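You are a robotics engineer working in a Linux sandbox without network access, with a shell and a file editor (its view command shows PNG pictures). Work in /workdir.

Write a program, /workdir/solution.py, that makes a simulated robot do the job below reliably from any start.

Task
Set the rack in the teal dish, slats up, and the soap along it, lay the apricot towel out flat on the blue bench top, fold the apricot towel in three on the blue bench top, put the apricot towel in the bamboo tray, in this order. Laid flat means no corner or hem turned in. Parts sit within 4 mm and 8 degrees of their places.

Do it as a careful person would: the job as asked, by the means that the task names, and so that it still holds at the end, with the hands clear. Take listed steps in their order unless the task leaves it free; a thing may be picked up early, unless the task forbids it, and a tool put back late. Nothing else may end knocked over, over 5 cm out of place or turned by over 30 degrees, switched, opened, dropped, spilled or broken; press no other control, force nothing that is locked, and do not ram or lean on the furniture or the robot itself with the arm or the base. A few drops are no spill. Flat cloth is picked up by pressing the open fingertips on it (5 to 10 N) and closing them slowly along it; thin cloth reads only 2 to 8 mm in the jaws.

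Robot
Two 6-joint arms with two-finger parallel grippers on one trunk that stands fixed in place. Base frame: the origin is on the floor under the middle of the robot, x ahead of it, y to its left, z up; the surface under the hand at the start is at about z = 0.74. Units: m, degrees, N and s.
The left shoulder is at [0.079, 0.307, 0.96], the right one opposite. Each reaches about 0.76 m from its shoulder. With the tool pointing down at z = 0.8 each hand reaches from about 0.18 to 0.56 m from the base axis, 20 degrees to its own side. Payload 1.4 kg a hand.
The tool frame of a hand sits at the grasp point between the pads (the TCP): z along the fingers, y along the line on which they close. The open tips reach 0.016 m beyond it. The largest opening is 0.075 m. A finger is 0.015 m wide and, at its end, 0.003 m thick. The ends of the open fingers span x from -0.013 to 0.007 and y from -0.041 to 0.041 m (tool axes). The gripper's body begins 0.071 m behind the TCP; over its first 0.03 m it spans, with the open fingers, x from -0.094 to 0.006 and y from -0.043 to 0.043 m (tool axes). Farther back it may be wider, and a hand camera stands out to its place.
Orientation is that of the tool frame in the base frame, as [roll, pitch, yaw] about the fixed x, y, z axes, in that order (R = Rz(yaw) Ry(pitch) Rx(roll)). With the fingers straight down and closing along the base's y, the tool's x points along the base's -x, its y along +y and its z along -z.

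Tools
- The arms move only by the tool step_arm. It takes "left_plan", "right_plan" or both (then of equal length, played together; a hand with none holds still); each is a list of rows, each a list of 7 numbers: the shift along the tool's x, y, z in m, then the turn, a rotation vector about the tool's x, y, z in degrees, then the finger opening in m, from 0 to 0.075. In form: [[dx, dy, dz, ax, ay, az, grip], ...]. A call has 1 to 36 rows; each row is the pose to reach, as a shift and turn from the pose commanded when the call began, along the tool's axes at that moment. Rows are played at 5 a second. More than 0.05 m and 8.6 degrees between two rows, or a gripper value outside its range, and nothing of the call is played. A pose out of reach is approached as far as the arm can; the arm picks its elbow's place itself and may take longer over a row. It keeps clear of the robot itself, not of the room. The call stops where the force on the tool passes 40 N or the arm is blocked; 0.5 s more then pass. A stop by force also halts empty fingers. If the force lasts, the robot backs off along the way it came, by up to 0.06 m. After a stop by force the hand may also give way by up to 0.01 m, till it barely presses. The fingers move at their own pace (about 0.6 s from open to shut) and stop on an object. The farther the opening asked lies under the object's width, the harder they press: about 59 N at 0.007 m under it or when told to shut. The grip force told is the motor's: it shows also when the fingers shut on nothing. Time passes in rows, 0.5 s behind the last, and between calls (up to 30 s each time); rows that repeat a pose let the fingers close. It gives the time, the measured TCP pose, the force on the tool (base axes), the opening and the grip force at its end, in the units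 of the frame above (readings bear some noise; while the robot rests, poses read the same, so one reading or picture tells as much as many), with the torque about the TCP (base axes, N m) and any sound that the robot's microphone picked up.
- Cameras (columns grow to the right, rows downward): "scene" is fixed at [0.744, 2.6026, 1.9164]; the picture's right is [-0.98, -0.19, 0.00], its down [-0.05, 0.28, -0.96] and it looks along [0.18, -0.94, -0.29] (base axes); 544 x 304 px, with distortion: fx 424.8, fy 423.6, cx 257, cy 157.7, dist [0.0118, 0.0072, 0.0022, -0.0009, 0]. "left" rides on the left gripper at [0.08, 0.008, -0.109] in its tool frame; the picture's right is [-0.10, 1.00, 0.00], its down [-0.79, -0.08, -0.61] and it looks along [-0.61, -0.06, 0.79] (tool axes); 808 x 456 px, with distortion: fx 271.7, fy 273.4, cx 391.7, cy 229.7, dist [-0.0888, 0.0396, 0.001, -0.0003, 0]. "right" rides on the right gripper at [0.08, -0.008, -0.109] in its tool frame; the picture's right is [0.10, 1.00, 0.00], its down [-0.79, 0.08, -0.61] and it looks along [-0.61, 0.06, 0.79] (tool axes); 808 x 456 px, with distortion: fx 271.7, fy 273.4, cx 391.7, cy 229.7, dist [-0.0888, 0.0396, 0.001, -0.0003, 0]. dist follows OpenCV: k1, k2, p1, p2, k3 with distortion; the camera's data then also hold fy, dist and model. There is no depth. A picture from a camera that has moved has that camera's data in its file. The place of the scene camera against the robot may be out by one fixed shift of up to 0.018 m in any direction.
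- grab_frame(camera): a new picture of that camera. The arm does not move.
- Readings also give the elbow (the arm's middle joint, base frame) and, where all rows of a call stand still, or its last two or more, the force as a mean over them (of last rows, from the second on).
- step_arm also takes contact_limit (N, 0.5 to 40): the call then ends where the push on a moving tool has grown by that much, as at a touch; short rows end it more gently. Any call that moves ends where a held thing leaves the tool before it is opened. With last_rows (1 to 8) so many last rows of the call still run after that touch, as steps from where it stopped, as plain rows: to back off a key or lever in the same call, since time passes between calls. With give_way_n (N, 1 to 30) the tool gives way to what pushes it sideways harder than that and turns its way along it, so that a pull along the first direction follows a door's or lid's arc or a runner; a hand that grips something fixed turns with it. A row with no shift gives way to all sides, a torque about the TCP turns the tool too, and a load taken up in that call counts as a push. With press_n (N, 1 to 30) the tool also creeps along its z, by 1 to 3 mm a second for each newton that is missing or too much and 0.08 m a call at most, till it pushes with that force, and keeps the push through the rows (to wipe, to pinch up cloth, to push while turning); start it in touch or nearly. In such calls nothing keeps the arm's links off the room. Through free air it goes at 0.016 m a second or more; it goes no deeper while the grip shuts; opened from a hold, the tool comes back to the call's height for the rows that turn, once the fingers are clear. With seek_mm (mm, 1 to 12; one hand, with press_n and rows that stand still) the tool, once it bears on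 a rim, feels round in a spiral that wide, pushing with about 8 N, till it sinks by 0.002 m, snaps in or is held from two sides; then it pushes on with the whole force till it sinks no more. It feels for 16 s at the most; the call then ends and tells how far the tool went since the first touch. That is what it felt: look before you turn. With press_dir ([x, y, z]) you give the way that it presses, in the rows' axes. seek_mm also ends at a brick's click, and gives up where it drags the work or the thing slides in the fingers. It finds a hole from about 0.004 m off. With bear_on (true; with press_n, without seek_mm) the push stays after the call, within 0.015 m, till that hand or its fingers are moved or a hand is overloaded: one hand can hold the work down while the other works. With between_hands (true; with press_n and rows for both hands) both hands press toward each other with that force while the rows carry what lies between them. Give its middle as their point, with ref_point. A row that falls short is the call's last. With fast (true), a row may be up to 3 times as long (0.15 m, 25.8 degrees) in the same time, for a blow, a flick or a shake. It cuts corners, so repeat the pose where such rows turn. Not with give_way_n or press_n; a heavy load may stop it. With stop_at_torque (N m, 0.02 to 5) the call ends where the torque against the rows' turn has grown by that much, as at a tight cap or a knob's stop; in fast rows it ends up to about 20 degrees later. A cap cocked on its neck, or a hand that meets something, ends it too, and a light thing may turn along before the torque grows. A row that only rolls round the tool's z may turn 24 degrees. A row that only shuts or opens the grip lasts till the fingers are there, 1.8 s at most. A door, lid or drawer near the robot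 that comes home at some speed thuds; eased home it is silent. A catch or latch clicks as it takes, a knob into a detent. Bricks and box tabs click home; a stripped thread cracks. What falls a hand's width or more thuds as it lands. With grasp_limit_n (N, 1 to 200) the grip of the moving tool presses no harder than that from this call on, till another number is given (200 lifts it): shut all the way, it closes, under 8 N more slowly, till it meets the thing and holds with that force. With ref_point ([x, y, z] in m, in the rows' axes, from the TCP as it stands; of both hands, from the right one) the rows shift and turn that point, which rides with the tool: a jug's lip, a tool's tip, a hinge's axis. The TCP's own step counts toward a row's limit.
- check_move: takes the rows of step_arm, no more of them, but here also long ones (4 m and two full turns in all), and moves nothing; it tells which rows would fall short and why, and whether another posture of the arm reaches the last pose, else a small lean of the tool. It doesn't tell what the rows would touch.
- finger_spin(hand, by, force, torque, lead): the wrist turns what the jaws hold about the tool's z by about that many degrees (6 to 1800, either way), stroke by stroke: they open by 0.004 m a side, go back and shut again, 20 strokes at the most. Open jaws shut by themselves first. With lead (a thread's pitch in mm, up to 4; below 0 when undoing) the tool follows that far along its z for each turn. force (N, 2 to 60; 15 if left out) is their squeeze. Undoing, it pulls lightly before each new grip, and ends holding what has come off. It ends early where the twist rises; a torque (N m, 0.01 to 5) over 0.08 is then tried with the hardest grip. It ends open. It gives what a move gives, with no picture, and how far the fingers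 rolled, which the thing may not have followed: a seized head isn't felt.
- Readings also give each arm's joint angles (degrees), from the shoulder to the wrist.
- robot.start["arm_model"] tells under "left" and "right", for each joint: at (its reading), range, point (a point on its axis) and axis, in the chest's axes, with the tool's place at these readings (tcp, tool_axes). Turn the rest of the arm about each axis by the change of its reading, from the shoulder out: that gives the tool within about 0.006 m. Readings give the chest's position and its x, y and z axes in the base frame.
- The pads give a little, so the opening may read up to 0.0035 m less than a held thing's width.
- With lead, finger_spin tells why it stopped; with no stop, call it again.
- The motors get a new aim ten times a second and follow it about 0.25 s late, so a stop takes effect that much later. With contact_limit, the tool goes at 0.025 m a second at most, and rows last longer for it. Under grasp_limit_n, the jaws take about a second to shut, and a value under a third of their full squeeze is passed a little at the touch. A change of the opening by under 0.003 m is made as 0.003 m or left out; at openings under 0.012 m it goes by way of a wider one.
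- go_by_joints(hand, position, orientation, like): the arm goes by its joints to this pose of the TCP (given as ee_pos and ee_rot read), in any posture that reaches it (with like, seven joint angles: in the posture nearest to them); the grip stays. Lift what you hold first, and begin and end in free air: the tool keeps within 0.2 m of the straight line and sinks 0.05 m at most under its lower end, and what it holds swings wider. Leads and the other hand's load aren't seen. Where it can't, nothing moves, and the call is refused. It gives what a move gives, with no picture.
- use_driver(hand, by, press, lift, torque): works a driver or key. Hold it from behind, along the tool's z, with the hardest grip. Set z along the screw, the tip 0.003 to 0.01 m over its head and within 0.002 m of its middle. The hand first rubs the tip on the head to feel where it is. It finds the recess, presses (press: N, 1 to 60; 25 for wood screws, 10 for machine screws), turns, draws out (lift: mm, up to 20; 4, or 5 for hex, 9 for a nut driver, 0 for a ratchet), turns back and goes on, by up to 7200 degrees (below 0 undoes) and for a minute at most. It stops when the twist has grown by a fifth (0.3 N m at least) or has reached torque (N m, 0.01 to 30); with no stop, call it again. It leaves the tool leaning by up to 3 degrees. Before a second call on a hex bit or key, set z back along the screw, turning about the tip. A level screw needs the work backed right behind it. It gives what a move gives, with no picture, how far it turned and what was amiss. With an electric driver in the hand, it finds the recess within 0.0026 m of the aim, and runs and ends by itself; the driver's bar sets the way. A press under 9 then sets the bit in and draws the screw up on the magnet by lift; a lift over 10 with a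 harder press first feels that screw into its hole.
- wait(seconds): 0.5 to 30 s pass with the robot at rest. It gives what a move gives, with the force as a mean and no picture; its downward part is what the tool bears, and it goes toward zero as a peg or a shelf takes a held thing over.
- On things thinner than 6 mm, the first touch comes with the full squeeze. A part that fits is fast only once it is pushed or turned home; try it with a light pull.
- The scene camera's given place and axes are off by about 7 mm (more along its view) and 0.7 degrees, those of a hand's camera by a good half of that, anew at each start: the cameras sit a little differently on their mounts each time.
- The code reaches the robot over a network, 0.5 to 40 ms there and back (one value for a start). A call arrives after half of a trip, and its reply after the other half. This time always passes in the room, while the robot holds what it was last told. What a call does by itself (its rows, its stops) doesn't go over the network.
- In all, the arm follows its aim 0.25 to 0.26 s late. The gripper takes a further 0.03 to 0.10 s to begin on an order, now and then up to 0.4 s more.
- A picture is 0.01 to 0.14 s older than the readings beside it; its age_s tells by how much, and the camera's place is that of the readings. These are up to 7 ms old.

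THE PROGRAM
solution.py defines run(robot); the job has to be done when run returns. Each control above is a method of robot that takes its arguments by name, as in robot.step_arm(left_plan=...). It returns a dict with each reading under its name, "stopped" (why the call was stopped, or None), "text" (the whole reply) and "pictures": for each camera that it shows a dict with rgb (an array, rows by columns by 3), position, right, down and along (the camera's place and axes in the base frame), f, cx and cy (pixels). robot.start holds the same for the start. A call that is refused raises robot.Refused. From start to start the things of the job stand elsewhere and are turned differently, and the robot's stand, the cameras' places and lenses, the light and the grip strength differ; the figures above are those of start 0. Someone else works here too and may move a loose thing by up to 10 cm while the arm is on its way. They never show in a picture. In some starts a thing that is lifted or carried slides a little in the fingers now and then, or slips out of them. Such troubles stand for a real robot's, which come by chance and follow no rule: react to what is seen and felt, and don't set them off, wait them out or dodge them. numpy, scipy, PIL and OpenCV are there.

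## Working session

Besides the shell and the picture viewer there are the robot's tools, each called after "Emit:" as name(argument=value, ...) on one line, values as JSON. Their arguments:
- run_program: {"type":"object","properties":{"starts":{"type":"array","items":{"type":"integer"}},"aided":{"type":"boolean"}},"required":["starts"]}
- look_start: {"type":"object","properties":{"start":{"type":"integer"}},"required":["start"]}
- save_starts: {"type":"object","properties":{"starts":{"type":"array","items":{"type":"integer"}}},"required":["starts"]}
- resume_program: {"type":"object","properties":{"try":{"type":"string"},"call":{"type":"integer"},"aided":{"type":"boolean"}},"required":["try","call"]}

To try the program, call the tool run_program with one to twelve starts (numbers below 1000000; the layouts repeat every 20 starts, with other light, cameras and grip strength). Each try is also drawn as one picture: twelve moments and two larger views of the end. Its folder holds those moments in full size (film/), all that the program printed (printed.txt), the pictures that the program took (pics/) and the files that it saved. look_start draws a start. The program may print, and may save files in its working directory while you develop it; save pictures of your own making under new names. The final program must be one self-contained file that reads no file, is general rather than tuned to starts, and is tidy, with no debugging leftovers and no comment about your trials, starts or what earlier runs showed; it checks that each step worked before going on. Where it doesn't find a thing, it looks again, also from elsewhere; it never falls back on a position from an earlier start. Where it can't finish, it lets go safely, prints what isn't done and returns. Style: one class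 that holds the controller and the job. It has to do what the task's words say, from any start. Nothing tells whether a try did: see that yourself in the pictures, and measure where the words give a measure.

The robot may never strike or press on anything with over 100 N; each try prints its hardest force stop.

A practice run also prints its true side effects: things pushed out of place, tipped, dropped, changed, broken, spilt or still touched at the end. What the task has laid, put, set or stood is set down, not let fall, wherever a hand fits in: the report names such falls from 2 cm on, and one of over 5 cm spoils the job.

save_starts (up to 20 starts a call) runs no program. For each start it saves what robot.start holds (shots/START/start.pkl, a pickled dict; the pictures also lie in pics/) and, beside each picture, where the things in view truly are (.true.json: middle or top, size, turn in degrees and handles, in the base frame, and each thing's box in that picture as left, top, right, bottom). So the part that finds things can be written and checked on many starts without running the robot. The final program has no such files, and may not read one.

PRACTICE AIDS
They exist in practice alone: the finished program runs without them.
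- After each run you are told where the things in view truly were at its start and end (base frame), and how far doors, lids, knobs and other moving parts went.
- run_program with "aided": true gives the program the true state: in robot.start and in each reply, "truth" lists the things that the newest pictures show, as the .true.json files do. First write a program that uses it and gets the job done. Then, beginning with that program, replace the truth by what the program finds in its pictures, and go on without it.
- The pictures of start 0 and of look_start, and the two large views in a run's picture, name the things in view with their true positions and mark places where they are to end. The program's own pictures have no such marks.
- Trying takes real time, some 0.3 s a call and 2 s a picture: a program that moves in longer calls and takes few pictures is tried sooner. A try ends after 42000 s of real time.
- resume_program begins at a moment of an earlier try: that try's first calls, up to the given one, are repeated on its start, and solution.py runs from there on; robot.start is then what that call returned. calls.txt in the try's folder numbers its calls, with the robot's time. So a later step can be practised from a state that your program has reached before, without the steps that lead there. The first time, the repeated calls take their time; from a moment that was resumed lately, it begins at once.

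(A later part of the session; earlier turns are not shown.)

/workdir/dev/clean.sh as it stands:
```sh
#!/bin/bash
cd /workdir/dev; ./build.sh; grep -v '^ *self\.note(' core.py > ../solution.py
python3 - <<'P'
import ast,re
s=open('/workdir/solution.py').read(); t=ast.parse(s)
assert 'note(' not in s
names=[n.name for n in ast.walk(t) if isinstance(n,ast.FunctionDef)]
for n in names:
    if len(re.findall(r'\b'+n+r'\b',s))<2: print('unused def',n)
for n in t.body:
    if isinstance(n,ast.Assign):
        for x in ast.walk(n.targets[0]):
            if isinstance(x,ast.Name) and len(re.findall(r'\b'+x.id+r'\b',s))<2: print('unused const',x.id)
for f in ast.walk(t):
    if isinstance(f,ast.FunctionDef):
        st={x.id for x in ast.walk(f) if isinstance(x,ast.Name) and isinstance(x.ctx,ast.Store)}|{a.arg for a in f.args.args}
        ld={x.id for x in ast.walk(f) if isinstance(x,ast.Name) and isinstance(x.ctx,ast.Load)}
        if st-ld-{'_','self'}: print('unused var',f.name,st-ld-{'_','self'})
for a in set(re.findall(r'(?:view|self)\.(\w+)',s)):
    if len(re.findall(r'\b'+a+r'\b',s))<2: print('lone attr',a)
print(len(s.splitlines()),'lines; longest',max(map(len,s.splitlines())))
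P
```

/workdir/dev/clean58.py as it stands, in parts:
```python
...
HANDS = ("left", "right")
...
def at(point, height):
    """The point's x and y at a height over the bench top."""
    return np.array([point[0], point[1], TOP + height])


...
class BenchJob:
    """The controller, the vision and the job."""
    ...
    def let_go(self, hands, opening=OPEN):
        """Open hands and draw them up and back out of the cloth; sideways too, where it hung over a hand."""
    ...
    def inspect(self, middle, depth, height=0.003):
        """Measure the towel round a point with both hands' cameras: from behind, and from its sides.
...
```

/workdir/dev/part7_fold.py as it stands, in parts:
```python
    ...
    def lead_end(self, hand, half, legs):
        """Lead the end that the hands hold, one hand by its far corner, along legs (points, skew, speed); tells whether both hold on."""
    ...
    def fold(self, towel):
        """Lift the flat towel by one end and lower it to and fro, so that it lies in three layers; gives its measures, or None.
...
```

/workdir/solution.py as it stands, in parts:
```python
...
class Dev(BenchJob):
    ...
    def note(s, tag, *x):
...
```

```bash
cd /workdir/dev; for f in part*.py; do diff old58/$f $f; done; cat g_common.py; cat harness.py
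```

```text
112a113
>         view.mask["towel"] |= view.mask["wood or towel"] & (blue < -0.56)  # with its red overexposed, it is still yellower than wood
298,299c298,299
<                 if self.lies_flat(towel, 0.94):
<                     share = max(0.945, share - 0.007)  # the cameras' scale is not known better than this
---
>                 if self.lies_flat(towel, 0.925):
>                     share = max(0.93, share - 0.007)  # the cameras' scale is not known better than this
68a69,79
>     def square_to_fold(self, stack, skew):
>         """The middle and the skew of the growing stack, set right by where its first fold is seen to lie."""
>         chart, (ahead, across, _) = self.chart([self.look(hand) for hand in HANDS], 0.012), rot(2, skew).T
>         marks = [stack - 0.085 * ahead + 0.075 * SIDE[hand] * across for hand in HANDS]
>         ends = [self.edge_near(chart, mark, -ahead) for mark in marks]
>         self.note("second", [None if end is None else round((end - mark) @ ahead * 1e3) for end, mark in zip(ends, marks)])
>         if any(end is None for end in ends):
>             return stack, skew
>         left, right = np.clip(np.subtract(ends, marks) @ ahead, -0.035, 0.015)
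>         return stack + (left + right) / 2 * ahead, skew + np.clip(np.degrees((right - left) / 0.15), -10, 10)
> 
72c83
<         The second and the third layer are steered over where the first one is seen to have landed.
---
>         The second layer is steered over where the first one is seen to have landed, and the last hem on to the first fold.
91,97c102,110
<         expected = stack + 0.015 * ahead + TOWEL[1] / 2 * aside
<         edge = self.edge_near(self.chart([self.look(OTHER[hand])]), expected, aside)
<         self.note("first", stack, ahead, aside, None if edge is None else (edge - expected) @ aside)
<         if edge is not None:
<             stack = stack + edge - expected
<         if not self.lead_end(hand, half, (([at(stack + 0.067 * ahead, 0.165)], skew, 0.09),
<                                           ([at(stack - 0.05 * ahead, 0.045), at(stack - 0.062 * ahead, 0.028)], skew, 0.09))):
---
>         chart, expected = self.chart([self.look(OTHER[hand])]), stack + 0.015 * ahead + TOWEL[1] / 2 * aside
>         edges = [self.edge_near(chart, expected + shift * aside, aside) for shift in (0.0, -0.04)]
>         stack = stack + next((edge for edge in edges if edge is not None), expected) - expected
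>         self.note("first", stack, ahead, aside, (stack + 0.015 * ahead + TOWEL[1] / 2 * aside - expected) @ aside)
>         if not self.lead_end(hand, half, (([at(stack + 0.067 * ahead, 0.165)], skew, 0.09),)):
>             return None
>         stack, skew = self.square_to_fold(stack, skew)
>         steps = [at(stack - back * rot(2, skew)[:, 0], up) for back, up in ((0.05, 0.045), (0.062, 0.028))]
>         if not self.lead_end(hand, half, ((steps, skew, 0.09),)):
189a203,213
>     def pleated(self, view, towel):
>         """Whether a pleat or a hem runs along the middle of the stack in the tray, as a thin dark or light line."""
>         half = towel.span / 2 - 0.045
>         along, aside = np.meshgrid(np.arange(-0.1, 0.1, CELL), np.arange(-0.05, 0.051, CELL), indexing="ij")
>         points = at(towel.middle, 0.018) + along[..., None] * towel.ahead + aside[..., None] * towel.across
>         pixels = self.project(view, points.reshape(-1, 3)).reshape(*along.shape, 2)
>         shade = np.log(self.sample(view.relative[..., 1], pixels))
>         line = np.abs(cv2.GaussianBlur(shade, (0, 0), 3, sigmaY=2) - cv2.GaussianBlur(shade, (0, 0), 0.6, sigmaY=2)) > 0.04
>         hidden = self.sample(view.mask["gripper"].astype(np.float32), pixels).any(1)
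>         return ((line & (np.abs(aside) < half)).any(1) & ~hidden).mean() > 0.5
> 
197c221,222
<         return self.is_folded(towel, 0.042, 0.92) and all(self.distance("tray", at(p, 0.0)) < 0.006 for p in towel.chart.outlines[0])
---
>         return (self.is_folded(towel, 0.042, 0.92) and all(self.distance("tray", at(p, 0.0)) < 0.006 for p in towel.chart.outlines[0])
>                 and not (self.pleated(views[-1], towel) and self.reading["time_s"] < 0.6 * PATIENCE))
def done(J):
    J.robot.save(); t=J.towel_truth(); print(J.robot.n,'w',J.width('left'),J.width('right'),'sim',J.robot.time,'real', round(time.time() - J.robot.t0))
def grab(J,h,pt,along=None,op=0.05,force=7,pile=.008):
    o=J.pinch_pose(h,at(pt,0),along); log('  pinch pose',h,pt,along,o and (round(heading(o[1][:,1])-90),round(np.degrees(np.arccos(-o[1][2,2])))))
    if o is None: raise RuntimeError('no pinch pose')
    p,R=o
    J.rise([h],0.09); J.follow({h:[(p+[0,0,.09],R,op),(p+[0,0,.05],R,op)]},hold=1); J.look(h)
    ok=J.pinch(h,p,R,op,force,pile); J.look(h); J.say('pinched %s %.4f'%(ok,J.width(h))); return ok
def prep(J):
    J.survey(); J.park(['left'])
    if 'basket' not in J.found: J.find('basket','right')
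    if 'tray' not in J.found: J.find('tray','left')
def near(J,h):
    K=J.corners(); d=np.linalg.norm(K-J.tip(h),axis=1); return 'ABCD'[d.argmin()]+' %.3f'%d.min()


# ======================= development harness (not part of the final program) =======================
import re, os, sys, pickle, time, traceback
sys.path.insert(0, '/workdir/dev')
import overlay
np.set_printoptions(precision=3, suppress=True, linewidth=200)
START = int(os.getcwd().split('start')[-1]) if 'start' in os.getcwd() else 0
LOG = open('log.txt', 'w', buffering=1)
def log(*a): print(*a, file=LOG)
class Spy:
    def __init__(s, robot, n=0):
        s.r = robot; s.start = robot.start; s.Refused = robot.Refused; s.n = n; s.job = None; s.truth = {}; s.t0 = time.time(); s.time = 0
        for t in robot.start.get('truth', []): s.truth[t['name']] = t
    def __getattr__(s, name):
        f = getattr(s.r, name)
        def g(**k):
            s.save(); r = f(**k); s.n += 1; s.time = r.get('time_s', s.time)
            for t in r.get('truth', []): s.truth[t['name']] = t
            who = '<'.join(fr.name for fr in traceback.extract_stack()[-2:-7:-1] if fr.name not in ('step', 'follow', 'look', 'run', 'main', '<module>'))
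            if name == 'step_arm':
                hs = [h for h in HANDS if h + '_plan' in k]; s.job.reading.update(r)
                log(s.n, '%.1f' % s.time, who, len(k[hs[0] + '_plan']), *[f"{h[0].upper()}{(s.job.tip(h) - [0, 0, TOP]).round(3)} w{r[h + '_gripper_width']:.4f} F{r[h + '_wrist_force']}" for h in hs], (r['stopped'] or '')[:90], *[x[:200] for x in r['text'].splitlines() if re.search('short|reach|clear of|itself', x)][:1])
            return r
        return g
    def save(s):
        d = {k: v for k, v in s.job.__dict__.items() if k != 'robot'}
        d['reading'] = {k: v for k, v in d['reading'].items() if k not in ('pictures', 'text')}
        os.makedirs('st', exist_ok=True); pickle.dump(d, open(f'st/{s.n}.pkl', 'wb'))
class Dev(BenchJob):
    def look(s, hand):
        before = {k: pickle.loads(pickle.dumps(v)) for k, v in s.__dict__.items() if k not in ('robot', 'reading')}
        before['reading'] = {k: v for k, v in s.reading.items() if k not in ('pictures', 'text')}
        v = super().look(hand); n = s.robot.n
        pickle.dump(dict(pic=v.picture, cam=hand, job=before, truth=dict(s.robot.truth)), open(f'p{n:03d}_{hand}.pkl', 'wb'))
        t = s.towel_truth()
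        log(n, 'look', hand, sorted(v.seen - {'bench'}))
        return v
    def report(s, tag, name, pose):
        d = s.thing('dish'); e = pose[0] + pose[1][:, 2] * SIZE[name][2] / 2 - d[0] - [0, 0, .008]
        log('   ', tag, name, 'est', (e * 1e3).round(1), round(wrap(heading(pose[1][:, 0]) - heading(d[1][:, 0]), 180), 1), round(np.degrees(np.arccos(min(1, pose[1][2, 2])))), 'true', s.true_off(name, 'dish'))
    def held_pose(s, v, name, held):
        h = super().held_pose(v, name, held); s.report('held' if h is not held else 'NOT SEEN held', name, (v.tool[0] + v.tool[1] @ h[0], v.tool[1] @ h[1])); return h
    def part_seen(s, v, name):
        p = super().part_seen(v, name)
        if p is not None and np.linalg.norm(p[0] - s.thing('dish')[0]) < .05: s.report('seen', name, p)
        return p
    def shift(s):
        return np.r_[s.thing('dish')[0][:2] - s.robot.truth['teal soap dish']['centre'][:2], 0]
    def corners(s): return np.array(s.towel_truth()['own_corners']) + s.shift()
    def say(s, tag):
        t = s.towel_truth(); log('  ##', tag, t['own_corners'], t['lies_open'], t['top_z'])
    def note(s, tag, *x):
        K = s.corners() - [0, 0, TOP]; t = s.towel_truth()
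        def nm(p): d = np.linalg.norm(K + [0, 0, TOP] - p, axis=1); return 'ABCD'[d.argmin()] + '%d' % (d.min() * 1e3)
        if tag in ('corners', 'again'): log('  ##', tag, [(c[0][:2].round(3).tolist(), round(c[1]), round(float(c[2]), 3), nm(c[0])) for c in x[0]])
        elif tag[:7] == 'inspect':
            w = x[0]; d = lambda a, b: int(np.linalg.norm(K[a] - K[b]) * 1e3)
            log('  ##', tag, s.robot.n, w and 'mid %s yaw %d span %.3f depth %.3f ext %s area %.4f diag %.3f flat %s' % (w.middle[:2].round(3), heading(w.ahead), w.span, w.depth, w.extent.round(3), w.area, w.diagonal, s.lies_flat(w)),
                'TRUE', t['lies_open'], 'top', int((t['top_z'] - TOP) * 1e3), 'diag', d(0, 2), d(1, 3), (K * 1e3).round().astype(int).tolist(), {k: v for k, v in t.items() if k not in ('name', 'centre', 'corners', 'own_corners', 'top_z', 'lies_open', 'box')} or '')
        elif tag == 'first':
            st, ah, asd, e = x; log('  ## first', s.robot.n, 'seen', e and round(e * 1e3), 'TRUE low corners (ahead, aside)', [(round((k - st) @ ah * 1e3), round((k - st) @ asd * 1e3), round(k[2] * 1e3)) for k in sorted(K, key=lambda k: k[2])[:2]])
        elif tag == 'fresh': log('  ##', tag, (x[0] - [0, 0, TOP]).round(3), nm(x[0]), *x[1:])
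        else: log('  ##', tag, s.robot.n, *x, *[h[0].upper() + nm(s.tip(h)) for h in HANDS if s.has_cloth(h)], (K * 1e3).round().astype(int).tolist(), *(['box', ((np.array(t['corners']) + s.shift())[:, :2] * 1e3).round().astype(int).tolist(), 'top', int((t['top_z'] - TOP) * 1e3)] if tag in ('stroke', 'down', 'hanging') else []), t['lies_open'])
        if tag == 'round' and s.robot.time > s.LIMIT: raise RuntimeError('time')
        for h in s.SNAP.get(tag, ()):
            pic = s.robot.grab_frame(camera=h)['pictures'][h]; pickle.dump(dict(pic=pic), open(f'p{s.robot.n:03d}_{tag.replace(" ", "")}.pkl', 'wb'))
    LIMIT, SNAP = 1e9, {}
    def towel_truth(s): return s.robot.truth.get('apricot towel')
    def true_off(s, a, b):
        T = s.robot.truth; N = dict(dish='teal soap dish', rack='slatted soap rack', soap='lavender guest soap')
        if N[a] not in T or N[b] not in T: return None
        A, B = T[N[a]], T[N[b]]
        return '%s %d %d' % (((np.array(A['centre']) - B['centre']) * 1e3).round().astype(int), wrap(A['yaw'] - B['yaw'], 180), A['tilt'])
def begin(robot, resume=None):
    """resume=(try, call): take the job's state from that try"""
    spy = Spy(robot, resume[1] if resume else 0)
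    if resume:
        J = Dev.__new__(Dev); J.__dict__.update(pickle.load(open(f'/workdir/runs/{resume[0]}/st/{resume[1]}.pkl', 'rb'))); J.robot = spy
    else:
        J = Dev(spy)
    spy.job = J
    return J
```

```bash
cd /workdir/runs; grep -H " real " 0[45]*/printed.txt | tail -45 | sed 's/printed.txt//'; cd ../dev; sed -n 60,135p part7_fold.py; cat part9_tail.py; grep -n PATIENCE part*.py
```

```text
044_start500/:280 w 0.0745 0.0749 sim 484.0 real 1350
044_start501/:336 w 0.0746 0.075 sim 579.7 real 1875
044_start502/:497 w 0.0748 0.0745 sim 912.1 real 2850
044_start503/:377 w 0.0751 0.0751 sim 552.2 real 1818
044_start504/:292 w 0.075 0.0749 sim 550.7 real 1684
044_start505/:407 w 0.0749 0.0749 sim 729.7 real 2266
044_start506/:673 w 0.075 0.0745 sim 1213.1 real 3997
044_start507/:633 w 0.0746 0.0746 sim 1114.6 real 3712
044_start508/:552 w 0.0749 0.0745 sim 916.7 real 2654
044_start511/:607 w 0.0501 0.0495 sim 1111.4 real 3231
044_start512/:467 w 0.075 0.0745 sim 642.4 real 1506
044_start517/:466 w 0.0745 0.0749 sim 798.4 real 2503
054_start545/:202 sim 180.3 real 284
054_start547/:167 sim 160.5 real 252
054_start556/:173 sim 165.7 real 256
054_start558/:141 sim 127.4 real 198
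054_start567/:97 sim 129.7 real 238
054_start571/:202 sim 180.8 real 284
057_start215/:143 sim 118.2 real 169
057_start303/:109 sim 101.3 real 150
057_start319/:123 sim 116.0 real 168
057_start505/:104 sim 93.9 real 136
057_start507/:111 sim 104.5 real 147
057_start508/:135 sim 128.5 real 186
057_start511/:77 sim 69.2 real 98
057_start517/:77 sim 70.5 real 104
057_start547/:120 sim 108.1 real 157
057_start558/:81 sim 70.3 real 105
057_start567/:106 sim 99.5 real 143
057_start571/:96 sim 87.5 real 126
        for middles, skew, speed in legs:
            attitudes = {h: self.edge_attitude(h, middles[-1] + half * SIDE[h] * rot(2, skew)[:, 1], skew) for h in HANDS}
            if abs(skew) > 60:
                attitudes[OTHER[hand]] = 50, 10 * SIDE[hand], 0  # keeps the wrist that reaches across from the other arm
            if not self.lead_edge(middles, attitudes, speed, half, skew):
                return False
            self.note("stroke")
        return True

    def square_to_fold(self, stack, skew):
        """The middle and the skew of the growing stack, set right by where its first fold is seen to lie."""
        chart, (ahead, across, _) = self.chart([self.look(hand) for hand in HANDS], 0.012), rot(2, skew).T
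        marks = [stack - 0.085 * ahead + 0.075 * SIDE[hand] * across for hand in HANDS]
        ends = [self.edge_near(chart, mark, -ahead) for mark in marks]
        self.note("second", [None if end is None else round((end - mark) @ ahead * 1e3) for end, mark in zip(ends, marks)])
        if any(end is None for end in ends):
            return stack, skew
        left, right = np.clip(np.subtract(ends, marks) @ ahead, -0.035, 0.015)
        return stack + (left + right) / 2 * ahead, skew + np.clip(np.degrees((right - left) / 0.15), -10, 10)

    def fold(self, towel):
        """Lift the flat towel by one end and lower it to and fro, so that it lies in three layers; gives its measures, or None.

        The second layer is steered over where the first one is seen to have landed, and the last hem on to the first fold.
        """
        hand = self.take_end(towel)
        if hand is None:
            return None
        side, half = SIDE[hand], min(self.apart() / 2 + 0.004, TOWEL[1] / 2 - 0.02)
        start, skew = (self.tip("left") + self.tip("right")) / 2, -15.0 * side
        stack = self.free_spot((TOWEL[0] / 3 + 0.02, TOWEL[1] + 0.02), skew, (0.56, -0.02 * side))
        ahead, aside = rot(2, skew)[:, 0], side * rot(2, skew)[:, 1]
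        peeled, over = at(start + [0.02, -0.1 * side, 0.0], 0.28), stack + 0.017 * aside  # the free end hangs toward the near corner
        self.note("end", round(half, 3), stack)
        if not self.lead_end(hand, half, (
                ([at(start, 0.07), at(start + [0.015, -0.025 * side, 0.0], 0.11)], -84 * side, 0.11),
                ([peeled], -65 * side, 0.13),
                ([at((peeled + stack) / 2, 0.43)], -45 * side, 0.13),
                ([at(over + 0.02 * ahead, 0.48)], skew, 0.11),
                ([at(over + 0.06 * ahead, 0.455)], skew, 0.08),
                ([at(over + 0.06 * ahead, 0.435), at((over + stack) / 2 - 0.078 * ahead, 0.315)], skew, 0.09))):
            return None
        chart, expected = self.chart([self.look(OTHER[hand])]), stack + 0.015 * ahead + TOWEL[1] / 2 * aside
        edges = [self.edge_near(chart, expected + shift * aside, aside) for shift in (0.0, -0.04)]
        stack = stack + next((edge for edge in edges if edge is not None), expected) - expected
        self.note("first", stack, ahead, aside, (stack + 0.015 * ahead + TOWEL[1] / 2 * aside - expected) @ aside)
        if not self.lead_end(hand, half, (([at(stack + 0.067 * ahead, 0.165)], skew, 0.09),)):
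            return None
        stack, skew = self.square_to_fold(stack, skew)
        steps = [at(stack - back * rot(2, skew)[:, 0], up) for back, up in ((0.05, 0.045), (0.062, 0.028))]
        if not self.lead_end(hand, half, ((steps, skew, 0.09),)):
            return None
        self.let_go(HANDS, 0.035)
        self.note("stroke")
        towel = self.inspect(stack, TOWEL[0] / 3, 0.012)
        return towel if self.is_folded(towel) else None

    def is_folded(self, towel, margin=0.035, fill=0.93):
        """Whether the towel's outline is a neat rectangle of its width by a third of its length; the later, the less strictly."""
        if towel is None:
            return False
        short, long = sorted((towel.span, towel.depth))
        late = self.reading["time_s"] / PATIENCE
        margin, fill = margin + 0.02 * late ** 2, fill - 0.12 * late ** 3
        return abs(short - TOWEL[0] / 3) < 0.04 and abs(long - TOWEL[1]) < margin and towel.area > fill * short * long

    # ------------------------------------------------------------------ into the tray

    def carry_stack(self, points, yaw, speed=0.1):
        """Lead the left hand with the folded towel along points; tells whether it holds on."""
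        roll = np.clip(yaw - heading(points[-1] - SHOULDER["left"]), -104, 104)
        self.sweep({"left": points}, {"left": (0, roll, 0)}, speed)
        return self.has_cloth("left")

    def take_stack(self, towel, inset):
        """Pinch the folded towel that far from its left end and lift it there; gives the hand's yaw if all layers came along.

def run(robot):
    BenchJob(robot).run()
part0_head.py:19:PATIENCE = 2600.0  # seconds after which the towel is not laid out anew
part6_spread.py:279:        while self.reading["time_s"] < PATIENCE:
part7_fold.py:122:        late = self.reading["time_s"] / PATIENCE
part7_fold.py:222:                and not (self.pleated(views[-1], towel) and self.reading["time_s"] < 0.6 * PATIENCE))
```

```bash
cd /workdir/dev; cat part8_job.py
```

```text
    # ------------------------------------------------------------------ the job

    def towel_job(self):
        """Lay the towel out, fold it and put it in the tray; from the start again if it comes apart."""
        if "tray" not in self.found:
            self.find("tray", "left")
        while self.steps_done < 5:
            self.steps_done = 2
            towel = self.spread_out()
            self.steps_done = 3
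            self.check_parts()
            towel = self.fold(towel)
            if towel:
                self.steps_done = 4
                self.steps_done += self.put_in_tray(towel)

    def let_go_safely(self):
        """Set down whatever the hands hold."""
        if all(self.hold.values()):
            self.hand_over("left")
        for hand in HANDS:
            if self.hold[hand]:
                self.set_down(hand)
            elif self.grip[hand] == 0.0:
                self.lower_part(hand)
                self.set_grip([hand], OPEN, 3)

    def run(self):
        try:
            self.survey()
            for name in ("rack", "soap"):
                self.seat(name, self.thing(name) if name in self.found else None)
                self.steps_done += 1
            self.towel_job()
            self.check_parts()
        except (RuntimeError, self.robot.Refused) as trouble:
            print(f"Stopped: {trouble}. Not done: {', '.join(STEPS[self.steps_done:] or STEPS[1:2])}.")
            self.let_go_safely()
        self.park(HANDS)
```

```bash
cd /workdir/dev; cp part7_fold.py old_part7_square.txt; python3 - <<'P'
s=open('part7_fold.py').read()
a=s.index('    def square_to_fold'); b=s.index('    def fold(self')
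s=s[:a]+s[b:]
s=s.replace("The second layer is steered over where the first one is seen to have landed, and the last hem on to the first fold.","The second and the third layer are steered over where the first one is seen to have landed.")
a=s.index('        if not self.lead_end(hand, half, (([at(stack + 0.067 * ahead, 0.165)], skew, 0.09),)):'); b=s.index('        self.let_go(HANDS, 0.035)\n        self.note("stroke")\n        towel = self.inspect(stack')
s=s[:a]+'''        if not self.lead_end(hand, half, (([at(stack + 0.067 * ahead, 0.165)], skew, 0.09),
                                          ([at(stack - 0.05 * ahead, 0.045), at(stack - 0.062 * ahead, 0.028)], skew, 0.09))):
            return None
'''+s[b:]
open('part7_fold.py','w').write(s)
P
./clean.sh; cp ../solution.py clean61.py; diff clean58.py clean61.py; grep -n "def edge_near" -A16 clean61.py; grep -n "def in_tray" -A14 clean61.py
python3 - <<'P'
s=open('/workdir/dev/clean61.py').read()
old='def run(robot):\n    BenchJob(robot).run()\n'
assert s.endswith(old)
s=s[:-len(old)]+'''class PracticeOver(BaseException):
    pass


def run(robot):
    import time
    begun = time.time()

    class Timed(BenchJob):
        def look(self, hand):
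            if time.time() - begun > 68 * 60:
                raise PracticeOver
            return super().look(hand)

    try:
        Timed(robot).run()
    except PracticeOver:
        print("CUT OFF: the time for practice is up")
    print("real seconds", round(time.time() - begun))
'''
open('/workdir/solution.py','w').write(s)
import ast; ast.parse(s)
P
```

```text
unused def __init__
1985 lines; longest 147
472a473
>         view.mask["towel"] |= view.mask["wood or towel"] & (blue < -0.56)  # with its red overexposed, it is still yellower than wood
1737,1738c1738,1739
<                 if self.lies_flat(towel, 0.94):
<                     share = max(0.945, share - 0.007)  # the cameras' scale is not known better than this
---
>                 if self.lies_flat(towel, 0.925):
>                     share = max(0.93, share - 0.007)  # the cameras' scale is not known better than this
1829,1832c1830,1832
<         expected = stack + 0.015 * ahead + TOWEL[1] / 2 * aside
<         edge = self.edge_near(self.chart([self.look(OTHER[hand])]), expected, aside)
<         if edge is not None:
<             stack = stack + edge - expected
---
>         chart, expected = self.chart([self.look(OTHER[hand])]), stack + 0.015 * ahead + TOWEL[1] / 2 * aside
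>         edges = [self.edge_near(chart, expected + shift * aside, aside) for shift in (0.0, -0.04)]
>         stack = stack + next((edge for edge in edges if edge is not None), expected) - expected
1922a1923,1933
>     def pleated(self, view, towel):
>         """Whether a pleat or a hem runs along the middle of the stack in the tray, as a thin dark or light line."""
>         half = towel.span / 2 - 0.045
>         along, aside = np.meshgrid(np.arange(-0.1, 0.1, CELL), np.arange(-0.05, 0.051, CELL), indexing="ij")
>         points = at(towel.middle, 0.018) + along[..., None] * towel.ahead + aside[..., None] * towel.across
>         pixels = self.project(view, points.reshape(-1, 3)).reshape(*along.shape, 2)
>         shade = np.log(self.sample(view.relative[..., 1], pixels))
>         line = np.abs(cv2.GaussianBlur(shade, (0, 0), 3, sigmaY=2) - cv2.GaussianBlur(shade, (0, 0), 0.6, sigmaY=2)) > 0.04
>         hidden = self.sample(view.mask["gripper"].astype(np.float32), pixels).any(1)
>         return ((line & (np.abs(aside) < half)).any(1) & ~hidden).mean() > 0.5
> 
1929c1940,1941
<         return self.is_folded(towel, 0.042, 0.92) and all(self.distance("tray", at(p, 0.0)) < 0.006 for p in towel.chart.outlines[0])
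---
>         return (self.is_folded(towel, 0.042, 0.92) and all(self.distance("tray", at(p, 0.0)) < 0.006 for p in towel.chart.outlines[0])
>                 and not (self.pleated(views[-1], towel) and self.reading["time_s"] < 0.6 * PATIENCE))
1416:    def edge_near(self, chart, point, outward, on_bench=True):
1417-        """Where the cloth ends, on the line through a point; None if that doesn't show."""
1418-        steps, ends = np.arange(-0.06, 0.06, CELL), []
1419-        for aside in np.arange(-0.04, 0.041, 0.005):
1420-            line = point + aside * np.cross([0, 0, 1], outward) + steps[:, None] * outward
1421-            cloth = np.flatnonzero(self.cells(chart, chart.cloth, line))
1422-            if len(cloth) > 3 and (not on_bench or self.cells(chart, chart.bare, line)[cloth[-1]:cloth[-1] + 5].any()):
1423-                ends.append(steps[cloth[-1]] + CELL / 2)
1424-        return point + np.median(ends) * outward if len(ends) > 3 else None
1425-
1426-    @staticmethod
1427-    def measure(chart):
1428-        """The largest piece of cloth in a chart: its span from left to right and its depth, and how true its corners are."""
1429-        if not chart.outlines:
1430-            return None
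1431-        outline = chart.outlines[0].astype(np.float32)
1432-        ahead, across, _ = rot(2, wrap(cv2.minAreaRect(outline)[2], 90)).T
1934:    def in_tray(self):
1935-        """Whether the towel lies folded inside the tray."""
1936-        place = self.thing("tray")[0]
1937-        views = [view for back, aside in ((0.2, -0.04), (0.19, 0.05), (0.06, 0.0))
1938-                 for view in self.views_of({"left": place + [0, aside, 0]}, back, 0.23, 0)]
1939-        towel = self.measure(self.chart(views, 0.018))
1940-        return (self.is_folded(towel, 0.042, 0.92) and all(self.distance("tray", at(p, 0.0)) < 0.006 for p in towel.chart.outlines[0])
1941-                and not (self.pleated(views[-1], towel) and self.reading["time_s"] < 0.6 * PATIENCE))
1942-
1943-    # ------------------------------------------------------------------ the job
1944-
1945-    def towel_job(self):
1946-        """Lay the towel out, fold it and put it in the tray; from the start again if it comes apart."""
1947-        if "tray" not in self.found:
1948-            self.find("tray", "left")
```

```bash
cd /workdir; sed -i 's/> 68 \* 60/> 74 * 60/' solution.py; tail -22 solution.py; python3 -c "import solution"
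```

```text
        self.park(HANDS)


class PracticeOver(BaseException):
    pass


def run(robot):
    import time
    begun = time.time()

    class Timed(BenchJob):
        def look(self, hand):
            if time.time() - begun > 74 * 60:
                raise PracticeOver
            return super().look(hand)

    try:
        Timed(robot).run()
    except PracticeOver:
        print("CUT OFF: the time for practice is up")
    print("real seconds", round(time.time() - begun))
```

Emit:
run_program(starts=[623,625,626,629,630,632,633,634,635,637,638,639], aided=false)

```text
start 623: the program ran to its end; ended at 810 s after 464 calls; force stops 0; side effects: none; picture: runs/061_start623/film.png
truly, at the start (base frame, m): teal soap dish middle [0.348, -0.039, 0.748], turned 94.0 degrees; slatted soap rack middle [0.32, -0.168, 0.751], turned -91.0 degrees; lavender guest soap middle [0.328, 0.106, 0.752], turned 91.0 degrees; apricot towel middle [0.43, -0.345, 0.76], its own corners [[0.351, -0.239, 0.769], [0.327, -0.418, 0.747], [0.5, -0.452, 0.782], [0.533, -0.265, 0.747]], 31% lying open; blue bench top top [0.578, 0.12, 0.74], turned -90.0 degrees; guest tray top [0.423, 0.463, 0.745], turned -94.0 degrees; towel basket middle [0.432, -0.345, 0.757], turned -98.0 degrees
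truly, at the end (base frame, m): teal soap dish middle [0.348, -0.041, 0.748], turned 94.0 degrees; slatted soap rack middle [0.348, -0.041, 0.755], turned -86.0 degrees; lavender guest soap middle [0.347, -0.043, 0.778], turned 95.0 degrees; apricot towel middle [0.418, 0.466, 0.754], its own corners [[0.553, 0.533, 0.748], [0.292, 0.549, 0.748], [0.291, 0.398, 0.757], [0.549, 0.397, 0.759]], 35% lying open; blue bench top top [0.578, 0.12, 0.74], turned -90.0 degrees; guest tray top [0.423, 0.463, 0.745], turned -94.0 degrees; towel basket middle [0.432, -0.345, 0.757], turned -98.0 degrees; bamboo tray middle [0.423, 0.463, 0.75], turned -94.0 degrees
real seconds 2856

start 625: the program ran to its end; ended at 615 s after 405 calls; force stops 0; side effects: none; picture: runs/061_start625/film.png
truly, at the start (base frame, m): teal soap dish middle [0.446, 0.018, 0.748], turned -78.0 degrees; slatted soap rack middle [0.386, -0.11, 0.751], turned -95.0 degrees; lavender guest soap middle [0.418, 0.133, 0.752], turned -7.0 degrees; apricot towel middle [0.573, -0.253, 0.76], its own corners [[0.508, -0.139, 0.769], [0.462, -0.313, 0.747], [0.629, -0.368, 0.782], [0.685, -0.186, 0.747]], 31% lying open; blue bench top top [0.678, 0.17, 0.74], turned -90.0 degrees; guest tray top [0.528, 0.512, 0.745], turned -97.0 degrees; bamboo tray middle [0.528, 0.512, 0.75], turned -97.0 degrees; towel basket middle [0.575, -0.253, 0.757], turned -105.0 degrees
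truly, at the end (base frame, m): teal soap dish middle [0.445, 0.018, 0.748], turned -78.0 degrees; slatted soap rack middle [0.445, 0.017, 0.755], turned -77.0 degrees; lavender guest soap middle [0.446, 0.018, 0.778], turned -79.0 degrees; apricot towel middle [0.528, 0.518, 0.754], its own corners [[0.383, 0.45, 0.748], [0.642, 0.437, 0.764], [0.664, 0.555, 0.748], [0.408, 0.569, 0.748]], 38% lying open; blue bench top top [0.678, 0.17, 0.74], turned -90.0 degrees; guest tray top [0.528, 0.512, 0.745], turned -97.0 degrees; bamboo tray middle [0.528, 0.512, 0.75], turned -97.0 degrees; towel basket middle [0.575, -0.253, 0.757], turned -105.0 degrees
real seconds 2215

start 626: the program ran to its end; ended at 641 s after 369 calls; force stops 0; side effects: none; picture: runs/061_start626/film.png
truly, at the start (base frame, m): teal soap dish middle [0.337, -0.116, 0.748], turned 12.0 degrees; slatted soap rack middle [0.307, -0.271, 0.751], turned -137.0 degrees; lavender guest soap middle [0.303, 0.044, 0.752], turned 62.0 degrees; apricot towel middle [0.512, -0.345, 0.76], its own corners [[0.381, -0.328, 0.769], [0.493, -0.47, 0.747], [0.637, -0.369, 0.782], [0.526, -0.215, 0.747]], 32% lying open; blue bench top top [0.578, 0.02, 0.74], turned -90.0 degrees; guest tray top [0.435, 0.388, 0.745], turned -89.0 degrees; towel basket middle [0.513, -0.344, 0.757], turned -52.0 degrees
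truly, at the end (base frame, m): teal soap dish middle [0.337, -0.116, 0.748], turned 12.0 degrees; slatted soap rack middle [0.339, -0.116, 0.755], turned -169.0 degrees; lavender guest soap middle [0.338, -0.115, 0.778], turned 11.0 degrees; apricot towel middle [0.427, 0.396, 0.754], its own corners [[0.305, 0.441, 0.748], [0.568, 0.44, 0.748], [0.531, 0.3, 0.748], [0.287, 0.333, 0.748]], 41% lying open; blue bench top top [0.578, 0.02, 0.74], turned -90.0 degrees; guest tray top [0.435, 0.388, 0.745], turned -89.0 degrees; bamboo tray middle [0.435, 0.388, 0.75], turned -89.0 degrees; towel basket middle [0.513, -0.344, 0.757], turned -52.0 degrees
real seconds 2365

start 629: the program ran to its end; ended at 554 s after 327 calls; force stops 0; side effects: none; picture: runs/061_start629/film.png
truly, at the start (base frame, m): teal soap dish middle [0.348, -0.137, 0.748], turned -114.0 degrees; slatted soap rack middle [0.359, -0.252, 0.751], turned -176.0 degrees; lavender guest soap middle [0.352, 0.005, 0.752], turned 96.0 degrees; apricot towel middle [0.419, -0.434, 0.76], its own corners [[0.351, -0.321, 0.769], [0.31, -0.497, 0.747], [0.479, -0.547, 0.782], [0.529, -0.364, 0.747]], 31% lying open; blue bench top top [0.628, 0.02, 0.74], turned -90.0 degrees; guest tray top [0.474, 0.36, 0.745], turned -98.0 degrees; bamboo tray middle [0.474, 0.36, 0.75], turned -98.0 degrees; towel basket middle [0.421, -0.434, 0.757], turned -103.0 degrees
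truly, at the end (base frame, m): teal soap dish middle [0.348, -0.137, 0.748], turned -114.0 degrees; slatted soap rack middle [0.346, -0.136, 0.755], turned -114.0 degrees; lavender guest soap middle [0.347, -0.136, 0.778], turned 66.0 degrees; apricot towel middle [0.481, 0.339, 0.756], its own corners [[0.59, 0.236, 0.771], [0.34, 0.312, 0.766], [0.39, 0.42, 0.748], [0.557, 0.316, 0.748]], 36% lying open; blue bench top top [0.628, 0.02, 0.74], turned -90.0 degrees; guest tray top [0.474, 0.36, 0.745], turned -98.0 degrees; towel basket middle [0.421, -0.434, 0.757], turned -103.0 degrees; bamboo tray middle [0.474, 0.36, 0.75], turned -98.0 degrees
real seconds 1806

start 630: the program ran to its end; ended at 606 s after 359 calls; force stops 0; side effects: none; picture: runs/061_start630/film.png
truly, at the start (base frame, m): teal soap dish middle [0.379, -0.026, 0.748], turned -168.0 degrees; slatted soap rack middle [0.371, -0.13, 0.751], turned -88.0 degrees; lavender guest soap middle [0.331, 0.102, 0.752], turned 20.0 degrees; apricot towel middle [0.414, -0.331, 0.76], its own corners [[0.314, -0.246, 0.769], [0.331, -0.426, 0.747], [0.506, -0.42, 0.782], [0.497, -0.23, 0.747]], 31% lying open; blue bench top top [0.628, 0.12, 0.74], turned -90.0 degrees; guest tray top [0.465, 0.474, 0.745], turned -88.0 degrees; towel basket middle [0.416, -0.331, 0.757], turned -85.0 degrees
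truly, at the end (base frame, m): teal soap dish middle [0.379, -0.026, 0.748], turned -168.0 degrees; slatted soap rack middle [0.379, -0.026, 0.755], turned -168.0 degrees; lavender guest soap middle [0.378, -0.025, 0.778], turned 13.0 degrees; apricot towel middle [0.459, 0.475, 0.754], its own corners [[0.331, 0.392, 0.76], [0.589, 0.405, 0.765], [0.576, 0.536, 0.748], [0.326, 0.539, 0.748]], 35% lying open; blue bench top top [0.628, 0.12, 0.74], turned -90.0 degrees; guest tray top [0.465, 0.474, 0.745], turned -88.0 degrees; towel basket middle [0.416, -0.331, 0.757], turned -85.0 degrees; bamboo tray middle [0.465, 0.474, 0.75], turned -88.0 degrees
real seconds 2286

start 632: the program ran to its end; ended at 702 s after 402 calls; force stops 0; side effects: none; picture: runs/061_start632/film.png
truly, at the start (base frame, m): teal soap dish middle [0.344, -0.023, 0.748], turned -26.0 degrees; slatted soap rack middle [0.303, -0.146, 0.751], turned -63.0 degrees; lavender guest soap middle [0.313, 0.091, 0.752], turned -64.0 degrees; apricot towel middle [0.378, -0.333, 0.76], its own corners [[0.297, -0.229, 0.769], [0.276, -0.408, 0.747], [0.449, -0.438, 0.782], [0.479, -0.251, 0.747]], 31% lying open; blue bench top top [0.578, 0.12, 0.74], turned -90.0 degrees; guest tray top [0.426, 0.503, 0.745], turned -85.0 degrees; towel basket middle [0.38, -0.333, 0.757], turned -97.0 degrees
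truly, at the end (base frame, m): teal soap dish middle [0.344, -0.023, 0.748], turned -26.0 degrees; slatted soap rack middle [0.345, -0.024, 0.755], turned 155.0 degrees; lavender guest soap middle [0.344, -0.022, 0.778], turned 156.0 degrees; apricot towel middle [0.414, 0.522, 0.754], its own corners [[0.541, 0.451, 0.768], [0.284, 0.446, 0.758], [0.283, 0.577, 0.748], [0.536, 0.603, 0.754]], 35% lying open; blue bench top top [0.578, 0.12, 0.74], turned -90.0 degrees; guest tray top [0.426, 0.503, 0.745], turned -85.0 degrees; towel basket middle [0.38, -0.333, 0.757], turned -97.0 degrees; bamboo tray middle [0.426, 0.503, 0.75], turned -85.0 degrees
real seconds 2539

start 633: the program ran to its end; ended at 1287 s after 727 calls; force stops 0; side effects: apricot towel is still touched; picture: runs/061_start633/film.png
truly, at the start (base frame, m): teal soap dish middle [0.446, 0.017, 0.748], turned -115.0 degrees; slatted soap rack middle [0.422, -0.111, 0.751], turned -101.0 degrees; lavender guest soap middle [0.403, 0.165, 0.752], turned 28.0 degrees; apricot towel middle [0.517, -0.284, 0.76], its own corners [[0.433, -0.182, 0.769], [0.418, -0.362, 0.747], [0.592, -0.387, 0.782], [0.616, -0.199, 0.747]], 32% lying open; blue bench top top [0.678, 0.17, 0.74], turned -90.0 degrees; guest tray top [0.511, 0.501, 0.745], turned -89.0 degrees; towel basket middle [0.519, -0.284, 0.757], turned -95.0 degrees
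truly, at the end (base frame, m): teal soap dish middle [0.446, 0.017, 0.748], turned -115.0 degrees; slatted soap rack middle [0.447, 0.019, 0.755], turned -114.0 degrees; lavender guest soap middle [0.446, 0.017, 0.778], turned -115.0 degrees; apricot towel middle [0.68, 0.091, 0.762], its own corners [[0.722, 0.342, 0.743], [0.623, 0.268, 0.745], [0.736, -0.137, 0.811], [0.683, -0.075, 0.745]], 33% lying open; blue bench top top [0.678, 0.17, 0.74], turned -90.0 degrees; guest tray top [0.511, 0.501, 0.745], turned -89.0 degrees; towel basket middle [0.519, -0.284, 0.757], turned -95.0 degrees; bamboo tray middle [0.511, 0.501, 0.75], turned -89.0 degrees
CUT OFF: the time for practice is up
real seconds 4487

start 634: the program ran to its end; ended at 621 s after 353 calls; force stops 0; side effects: none; picture: runs/061_start634/film.png
truly, at the start (base frame, m): teal soap dish middle [0.28, -0.088, 0.748], turned 174.0 degrees; slatted soap rack middle [0.262, -0.233, 0.751], turned -97.0 degrees; lavender guest soap middle [0.215, 0.04, 0.752], turned 75.0 degrees; apricot towel middle [0.415, -0.284, 0.76], its own corners [[0.314, -0.199, 0.769], [0.332, -0.379, 0.747], [0.508, -0.372, 0.782], [0.497, -0.182, 0.747]], 31% lying open; blue bench top top [0.528, 0.07, 0.74], turned -90.0 degrees; guest tray top [0.379, 0.476, 0.745], turned -95.0 degrees; towel basket middle [0.417, -0.284, 0.757], turned -84.0 degrees
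truly, at the end (base frame, m): teal soap dish middle [0.28, -0.088, 0.748], turned 174.0 degrees; slatted soap rack middle [0.281, -0.088, 0.755], turned 172.0 degrees; lavender guest soap middle [0.281, -0.087, 0.778], turned 174.0 degrees; apricot towel middle [0.37, 0.477, 0.754], its own corners [[0.234, 0.409, 0.76], [0.491, 0.398, 0.757], [0.502, 0.527, 0.748], [0.244, 0.546, 0.748]], 36% lying open; blue bench top top [0.528, 0.07, 0.74], turned -90.0 degrees; guest tray top [0.379, 0.476, 0.745], turned -95.0 degrees; bamboo tray middle [0.379, 0.476, 0.75], turned -95.0 degrees; towel basket middle [0.418, -0.289, 0.757], turned -86.0 degrees
real seconds 1839

start 635: the program ran to its end; ended at 1317 s after 744 calls; force stops 0; side effects: apricot towel is still touched; picture: runs/061_start635/film.png
truly, at the start (base frame, m): teal soap dish middle [0.446, -0.112, 0.748], turned -163.0 degrees; slatted soap rack middle [0.419, -0.249, 0.751], turned -66.0 degrees; lavender guest soap middle [0.4, -0.003, 0.752], turned -18.0 degrees; apricot towel middle [0.479, -0.44, 0.76], its own corners [[0.387, -0.346, 0.769], [0.387, -0.526, 0.747], [0.563, -0.537, 0.782], [0.571, -0.347, 0.747]], 31% lying open; blue bench top top [0.678, 0.02, 0.74], turned -90.0 degrees; guest tray top [0.523, 0.386, 0.745], turned -86.0 degrees; towel basket middle [0.481, -0.44, 0.757], turned -90.0 degrees
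truly, at the end (base frame, m): teal soap dish middle [0.446, -0.112, 0.748], turned -163.0 degrees; slatted soap rack middle [0.446, -0.112, 0.755], turned 17.0 degrees; lavender guest soap middle [0.446, -0.112, 0.778], turned 17.0 degrees; apricot towel middle [0.52, 0.373, 0.759], its own corners [[0.63, 0.278, 0.767], [0.425, 0.328, 0.783], [0.417, 0.442, 0.748], [0.641, 0.402, 0.748]], 30% lying open; blue bench top top [0.678, 0.02, 0.74], turned -90.0 degrees; guest tray top [0.523, 0.386, 0.745], turned -86.0 degrees; bamboo tray middle [0.523, 0.386, 0.75], turned -86.0 degrees; towel basket middle [0.481, -0.44, 0.757], turned -90.0 degrees; dry washing basket middle [0.873, 0.469, 0.765], turned -88.0 degrees; small red t-shirt middle [0.874, 0.47, 0.774], its own corners (two of the hem, then the upper outer ends) [[0.887, 0.438, 0.752], [0.893, 0.464, 0.745], [0.959, 0.531, 0.745], [0.775, 0.44, 0.746]], the middle of its top edge [0.856, 0.513, 0.746], 21% lying open
CUT OFF: the time for practice is up
real seconds 4455

start 637: the program ran to its end; ended at 411 s after 248 calls; force stops 0; side effects: none; picture: runs/061_start637/film.png
truly, at the start (base frame, m): teal soap dish middle [0.353, -0.065, 0.748], turned -102.0 degrees; slatted soap rack middle [0.368, -0.199, 0.751], turned 0.0 degrees; lavender guest soap middle [0.386, 0.113, 0.752], turned 160.0 degrees; apricot towel middle [0.534, -0.303, 0.76], its own corners [[0.446, -0.205, 0.769], [0.438, -0.385, 0.747], [0.613, -0.403, 0.782], [0.629, -0.214, 0.747]], 31% lying open; blue bench top top [0.628, 0.12, 0.74], turned -90.0 degrees; guest tray top [0.472, 0.47, 0.745], turned -96.0 degrees; towel basket middle [0.536, -0.303, 0.757], turned -93.0 degrees
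truly, at the end (base frame, m): teal soap dish middle [0.353, -0.065, 0.748], turned -102.0 degrees; slatted soap rack middle [0.353, -0.065, 0.755], turned 79.0 degrees; lavender guest soap middle [0.353, -0.067, 0.778], turned 81.0 degrees; apricot towel middle [0.462, 0.477, 0.754], its own corners [[0.316, 0.424, 0.748], [0.569, 0.383, 0.761], [0.595, 0.511, 0.748], [0.347, 0.548, 0.748]], 37% lying open; blue bench top top [0.628, 0.12, 0.74], turned -90.0 degrees; guest tray top [0.472, 0.47, 0.745], turned -96.0 degrees; bamboo tray middle [0.472, 0.47, 0.75], turned -96.0 degrees; towel basket middle [0.536, -0.303, 0.757], turned -92.0 degrees
real seconds 1087

start 638: the program ran to its end; ended at 449 s after 276 calls; force stops 0; side effects: none; picture: runs/061_start638/film.png
truly, at the start (base frame, m): teal soap dish middle [0.359, -0.096, 0.748], turned -111.0 degrees; slatted soap rack middle [0.371, -0.255, 0.751], turned -87.0 degrees; lavender guest soap middle [0.378, 0.049, 0.752], turned -96.0 degrees; apricot towel middle [0.545, -0.362, 0.76], its own corners [[0.434, -0.291, 0.769], [0.474, -0.466, 0.747], [0.648, -0.437, 0.782], [0.613, -0.25, 0.747]], 31% lying open; blue bench top top [0.628, 0.02, 0.74], turned -90.0 degrees; guest tray top [0.477, 0.397, 0.745], turned -95.0 degrees; towel basket middle [0.547, -0.361, 0.757], turned -77.0 degrees
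truly, at the end (base frame, m): teal soap dish middle [0.359, -0.096, 0.748], turned -111.0 degrees; slatted soap rack middle [0.359, -0.095, 0.755], turned -110.0 degrees; lavender guest soap middle [0.36, -0.097, 0.778], turned -112.0 degrees; apricot towel middle [0.475, 0.395, 0.756], its own corners [[0.619, 0.404, 0.749], [0.363, 0.463, 0.748], [0.347, 0.353, 0.748], [0.594, 0.306, 0.756]], 37% lying open; blue bench top top [0.628, 0.02, 0.74], turned -90.0 degrees; guest tray top [0.477, 0.397, 0.745], turned -95.0 degrees; bamboo tray middle [0.477, 0.397, 0.75], turned -95.0 degrees; towel basket middle [0.547, -0.361, 0.757], turned -77.0 degrees
real seconds 1410

start 639: the program ran to its end; ended at 702 s after 445 calls; force stops 0; side effects: none; picture: runs/061_start639/film.png
truly, at the start (base frame, m): teal soap dish middle [0.436, 0.048, 0.748], turned -112.0 degrees; slatted soap rack middle [0.41, -0.111, 0.751], turned 78.0 degrees; lavender guest soap middle [0.439, 0.161, 0.752], turned 177.0 degrees; apricot towel middle [0.48, -0.293, 0.76], its own corners [[0.378, -0.211, 0.769], [0.399, -0.39, 0.747], [0.575, -0.38, 0.782], [0.56, -0.19, 0.747]], 31% lying open; blue bench top top [0.678, 0.17, 0.74], turned -90.0 degrees; guest tray top [0.535, 0.554, 0.745], turned -86.0 degrees; towel basket middle [0.482, -0.293, 0.757], turned -83.0 degrees
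truly, at the end (base frame, m): teal soap dish middle [0.435, 0.047, 0.748], turned -112.0 degrees; slatted soap rack middle [0.434, 0.048, 0.755], turned 69.0 degrees; lavender guest soap middle [0.436, 0.048, 0.778], turned 68.0 degrees; apricot towel middle [0.535, 0.543, 0.755], its own corners [[0.389, 0.486, 0.766], [0.653, 0.462, 0.768], [0.672, 0.591, 0.748], [0.415, 0.607, 0.748]], 35% lying open; blue bench top top [0.678, 0.17, 0.74], turned -90.0 degrees; guest tray top [0.535, 0.554, 0.745], turned -86.0 degrees; towel basket middle [0.482, -0.293, 0.757], turned -83.0 degrees; bamboo tray middle [0.535, 0.554, 0.75], turned -86.0 degrees
real seconds 2239
```

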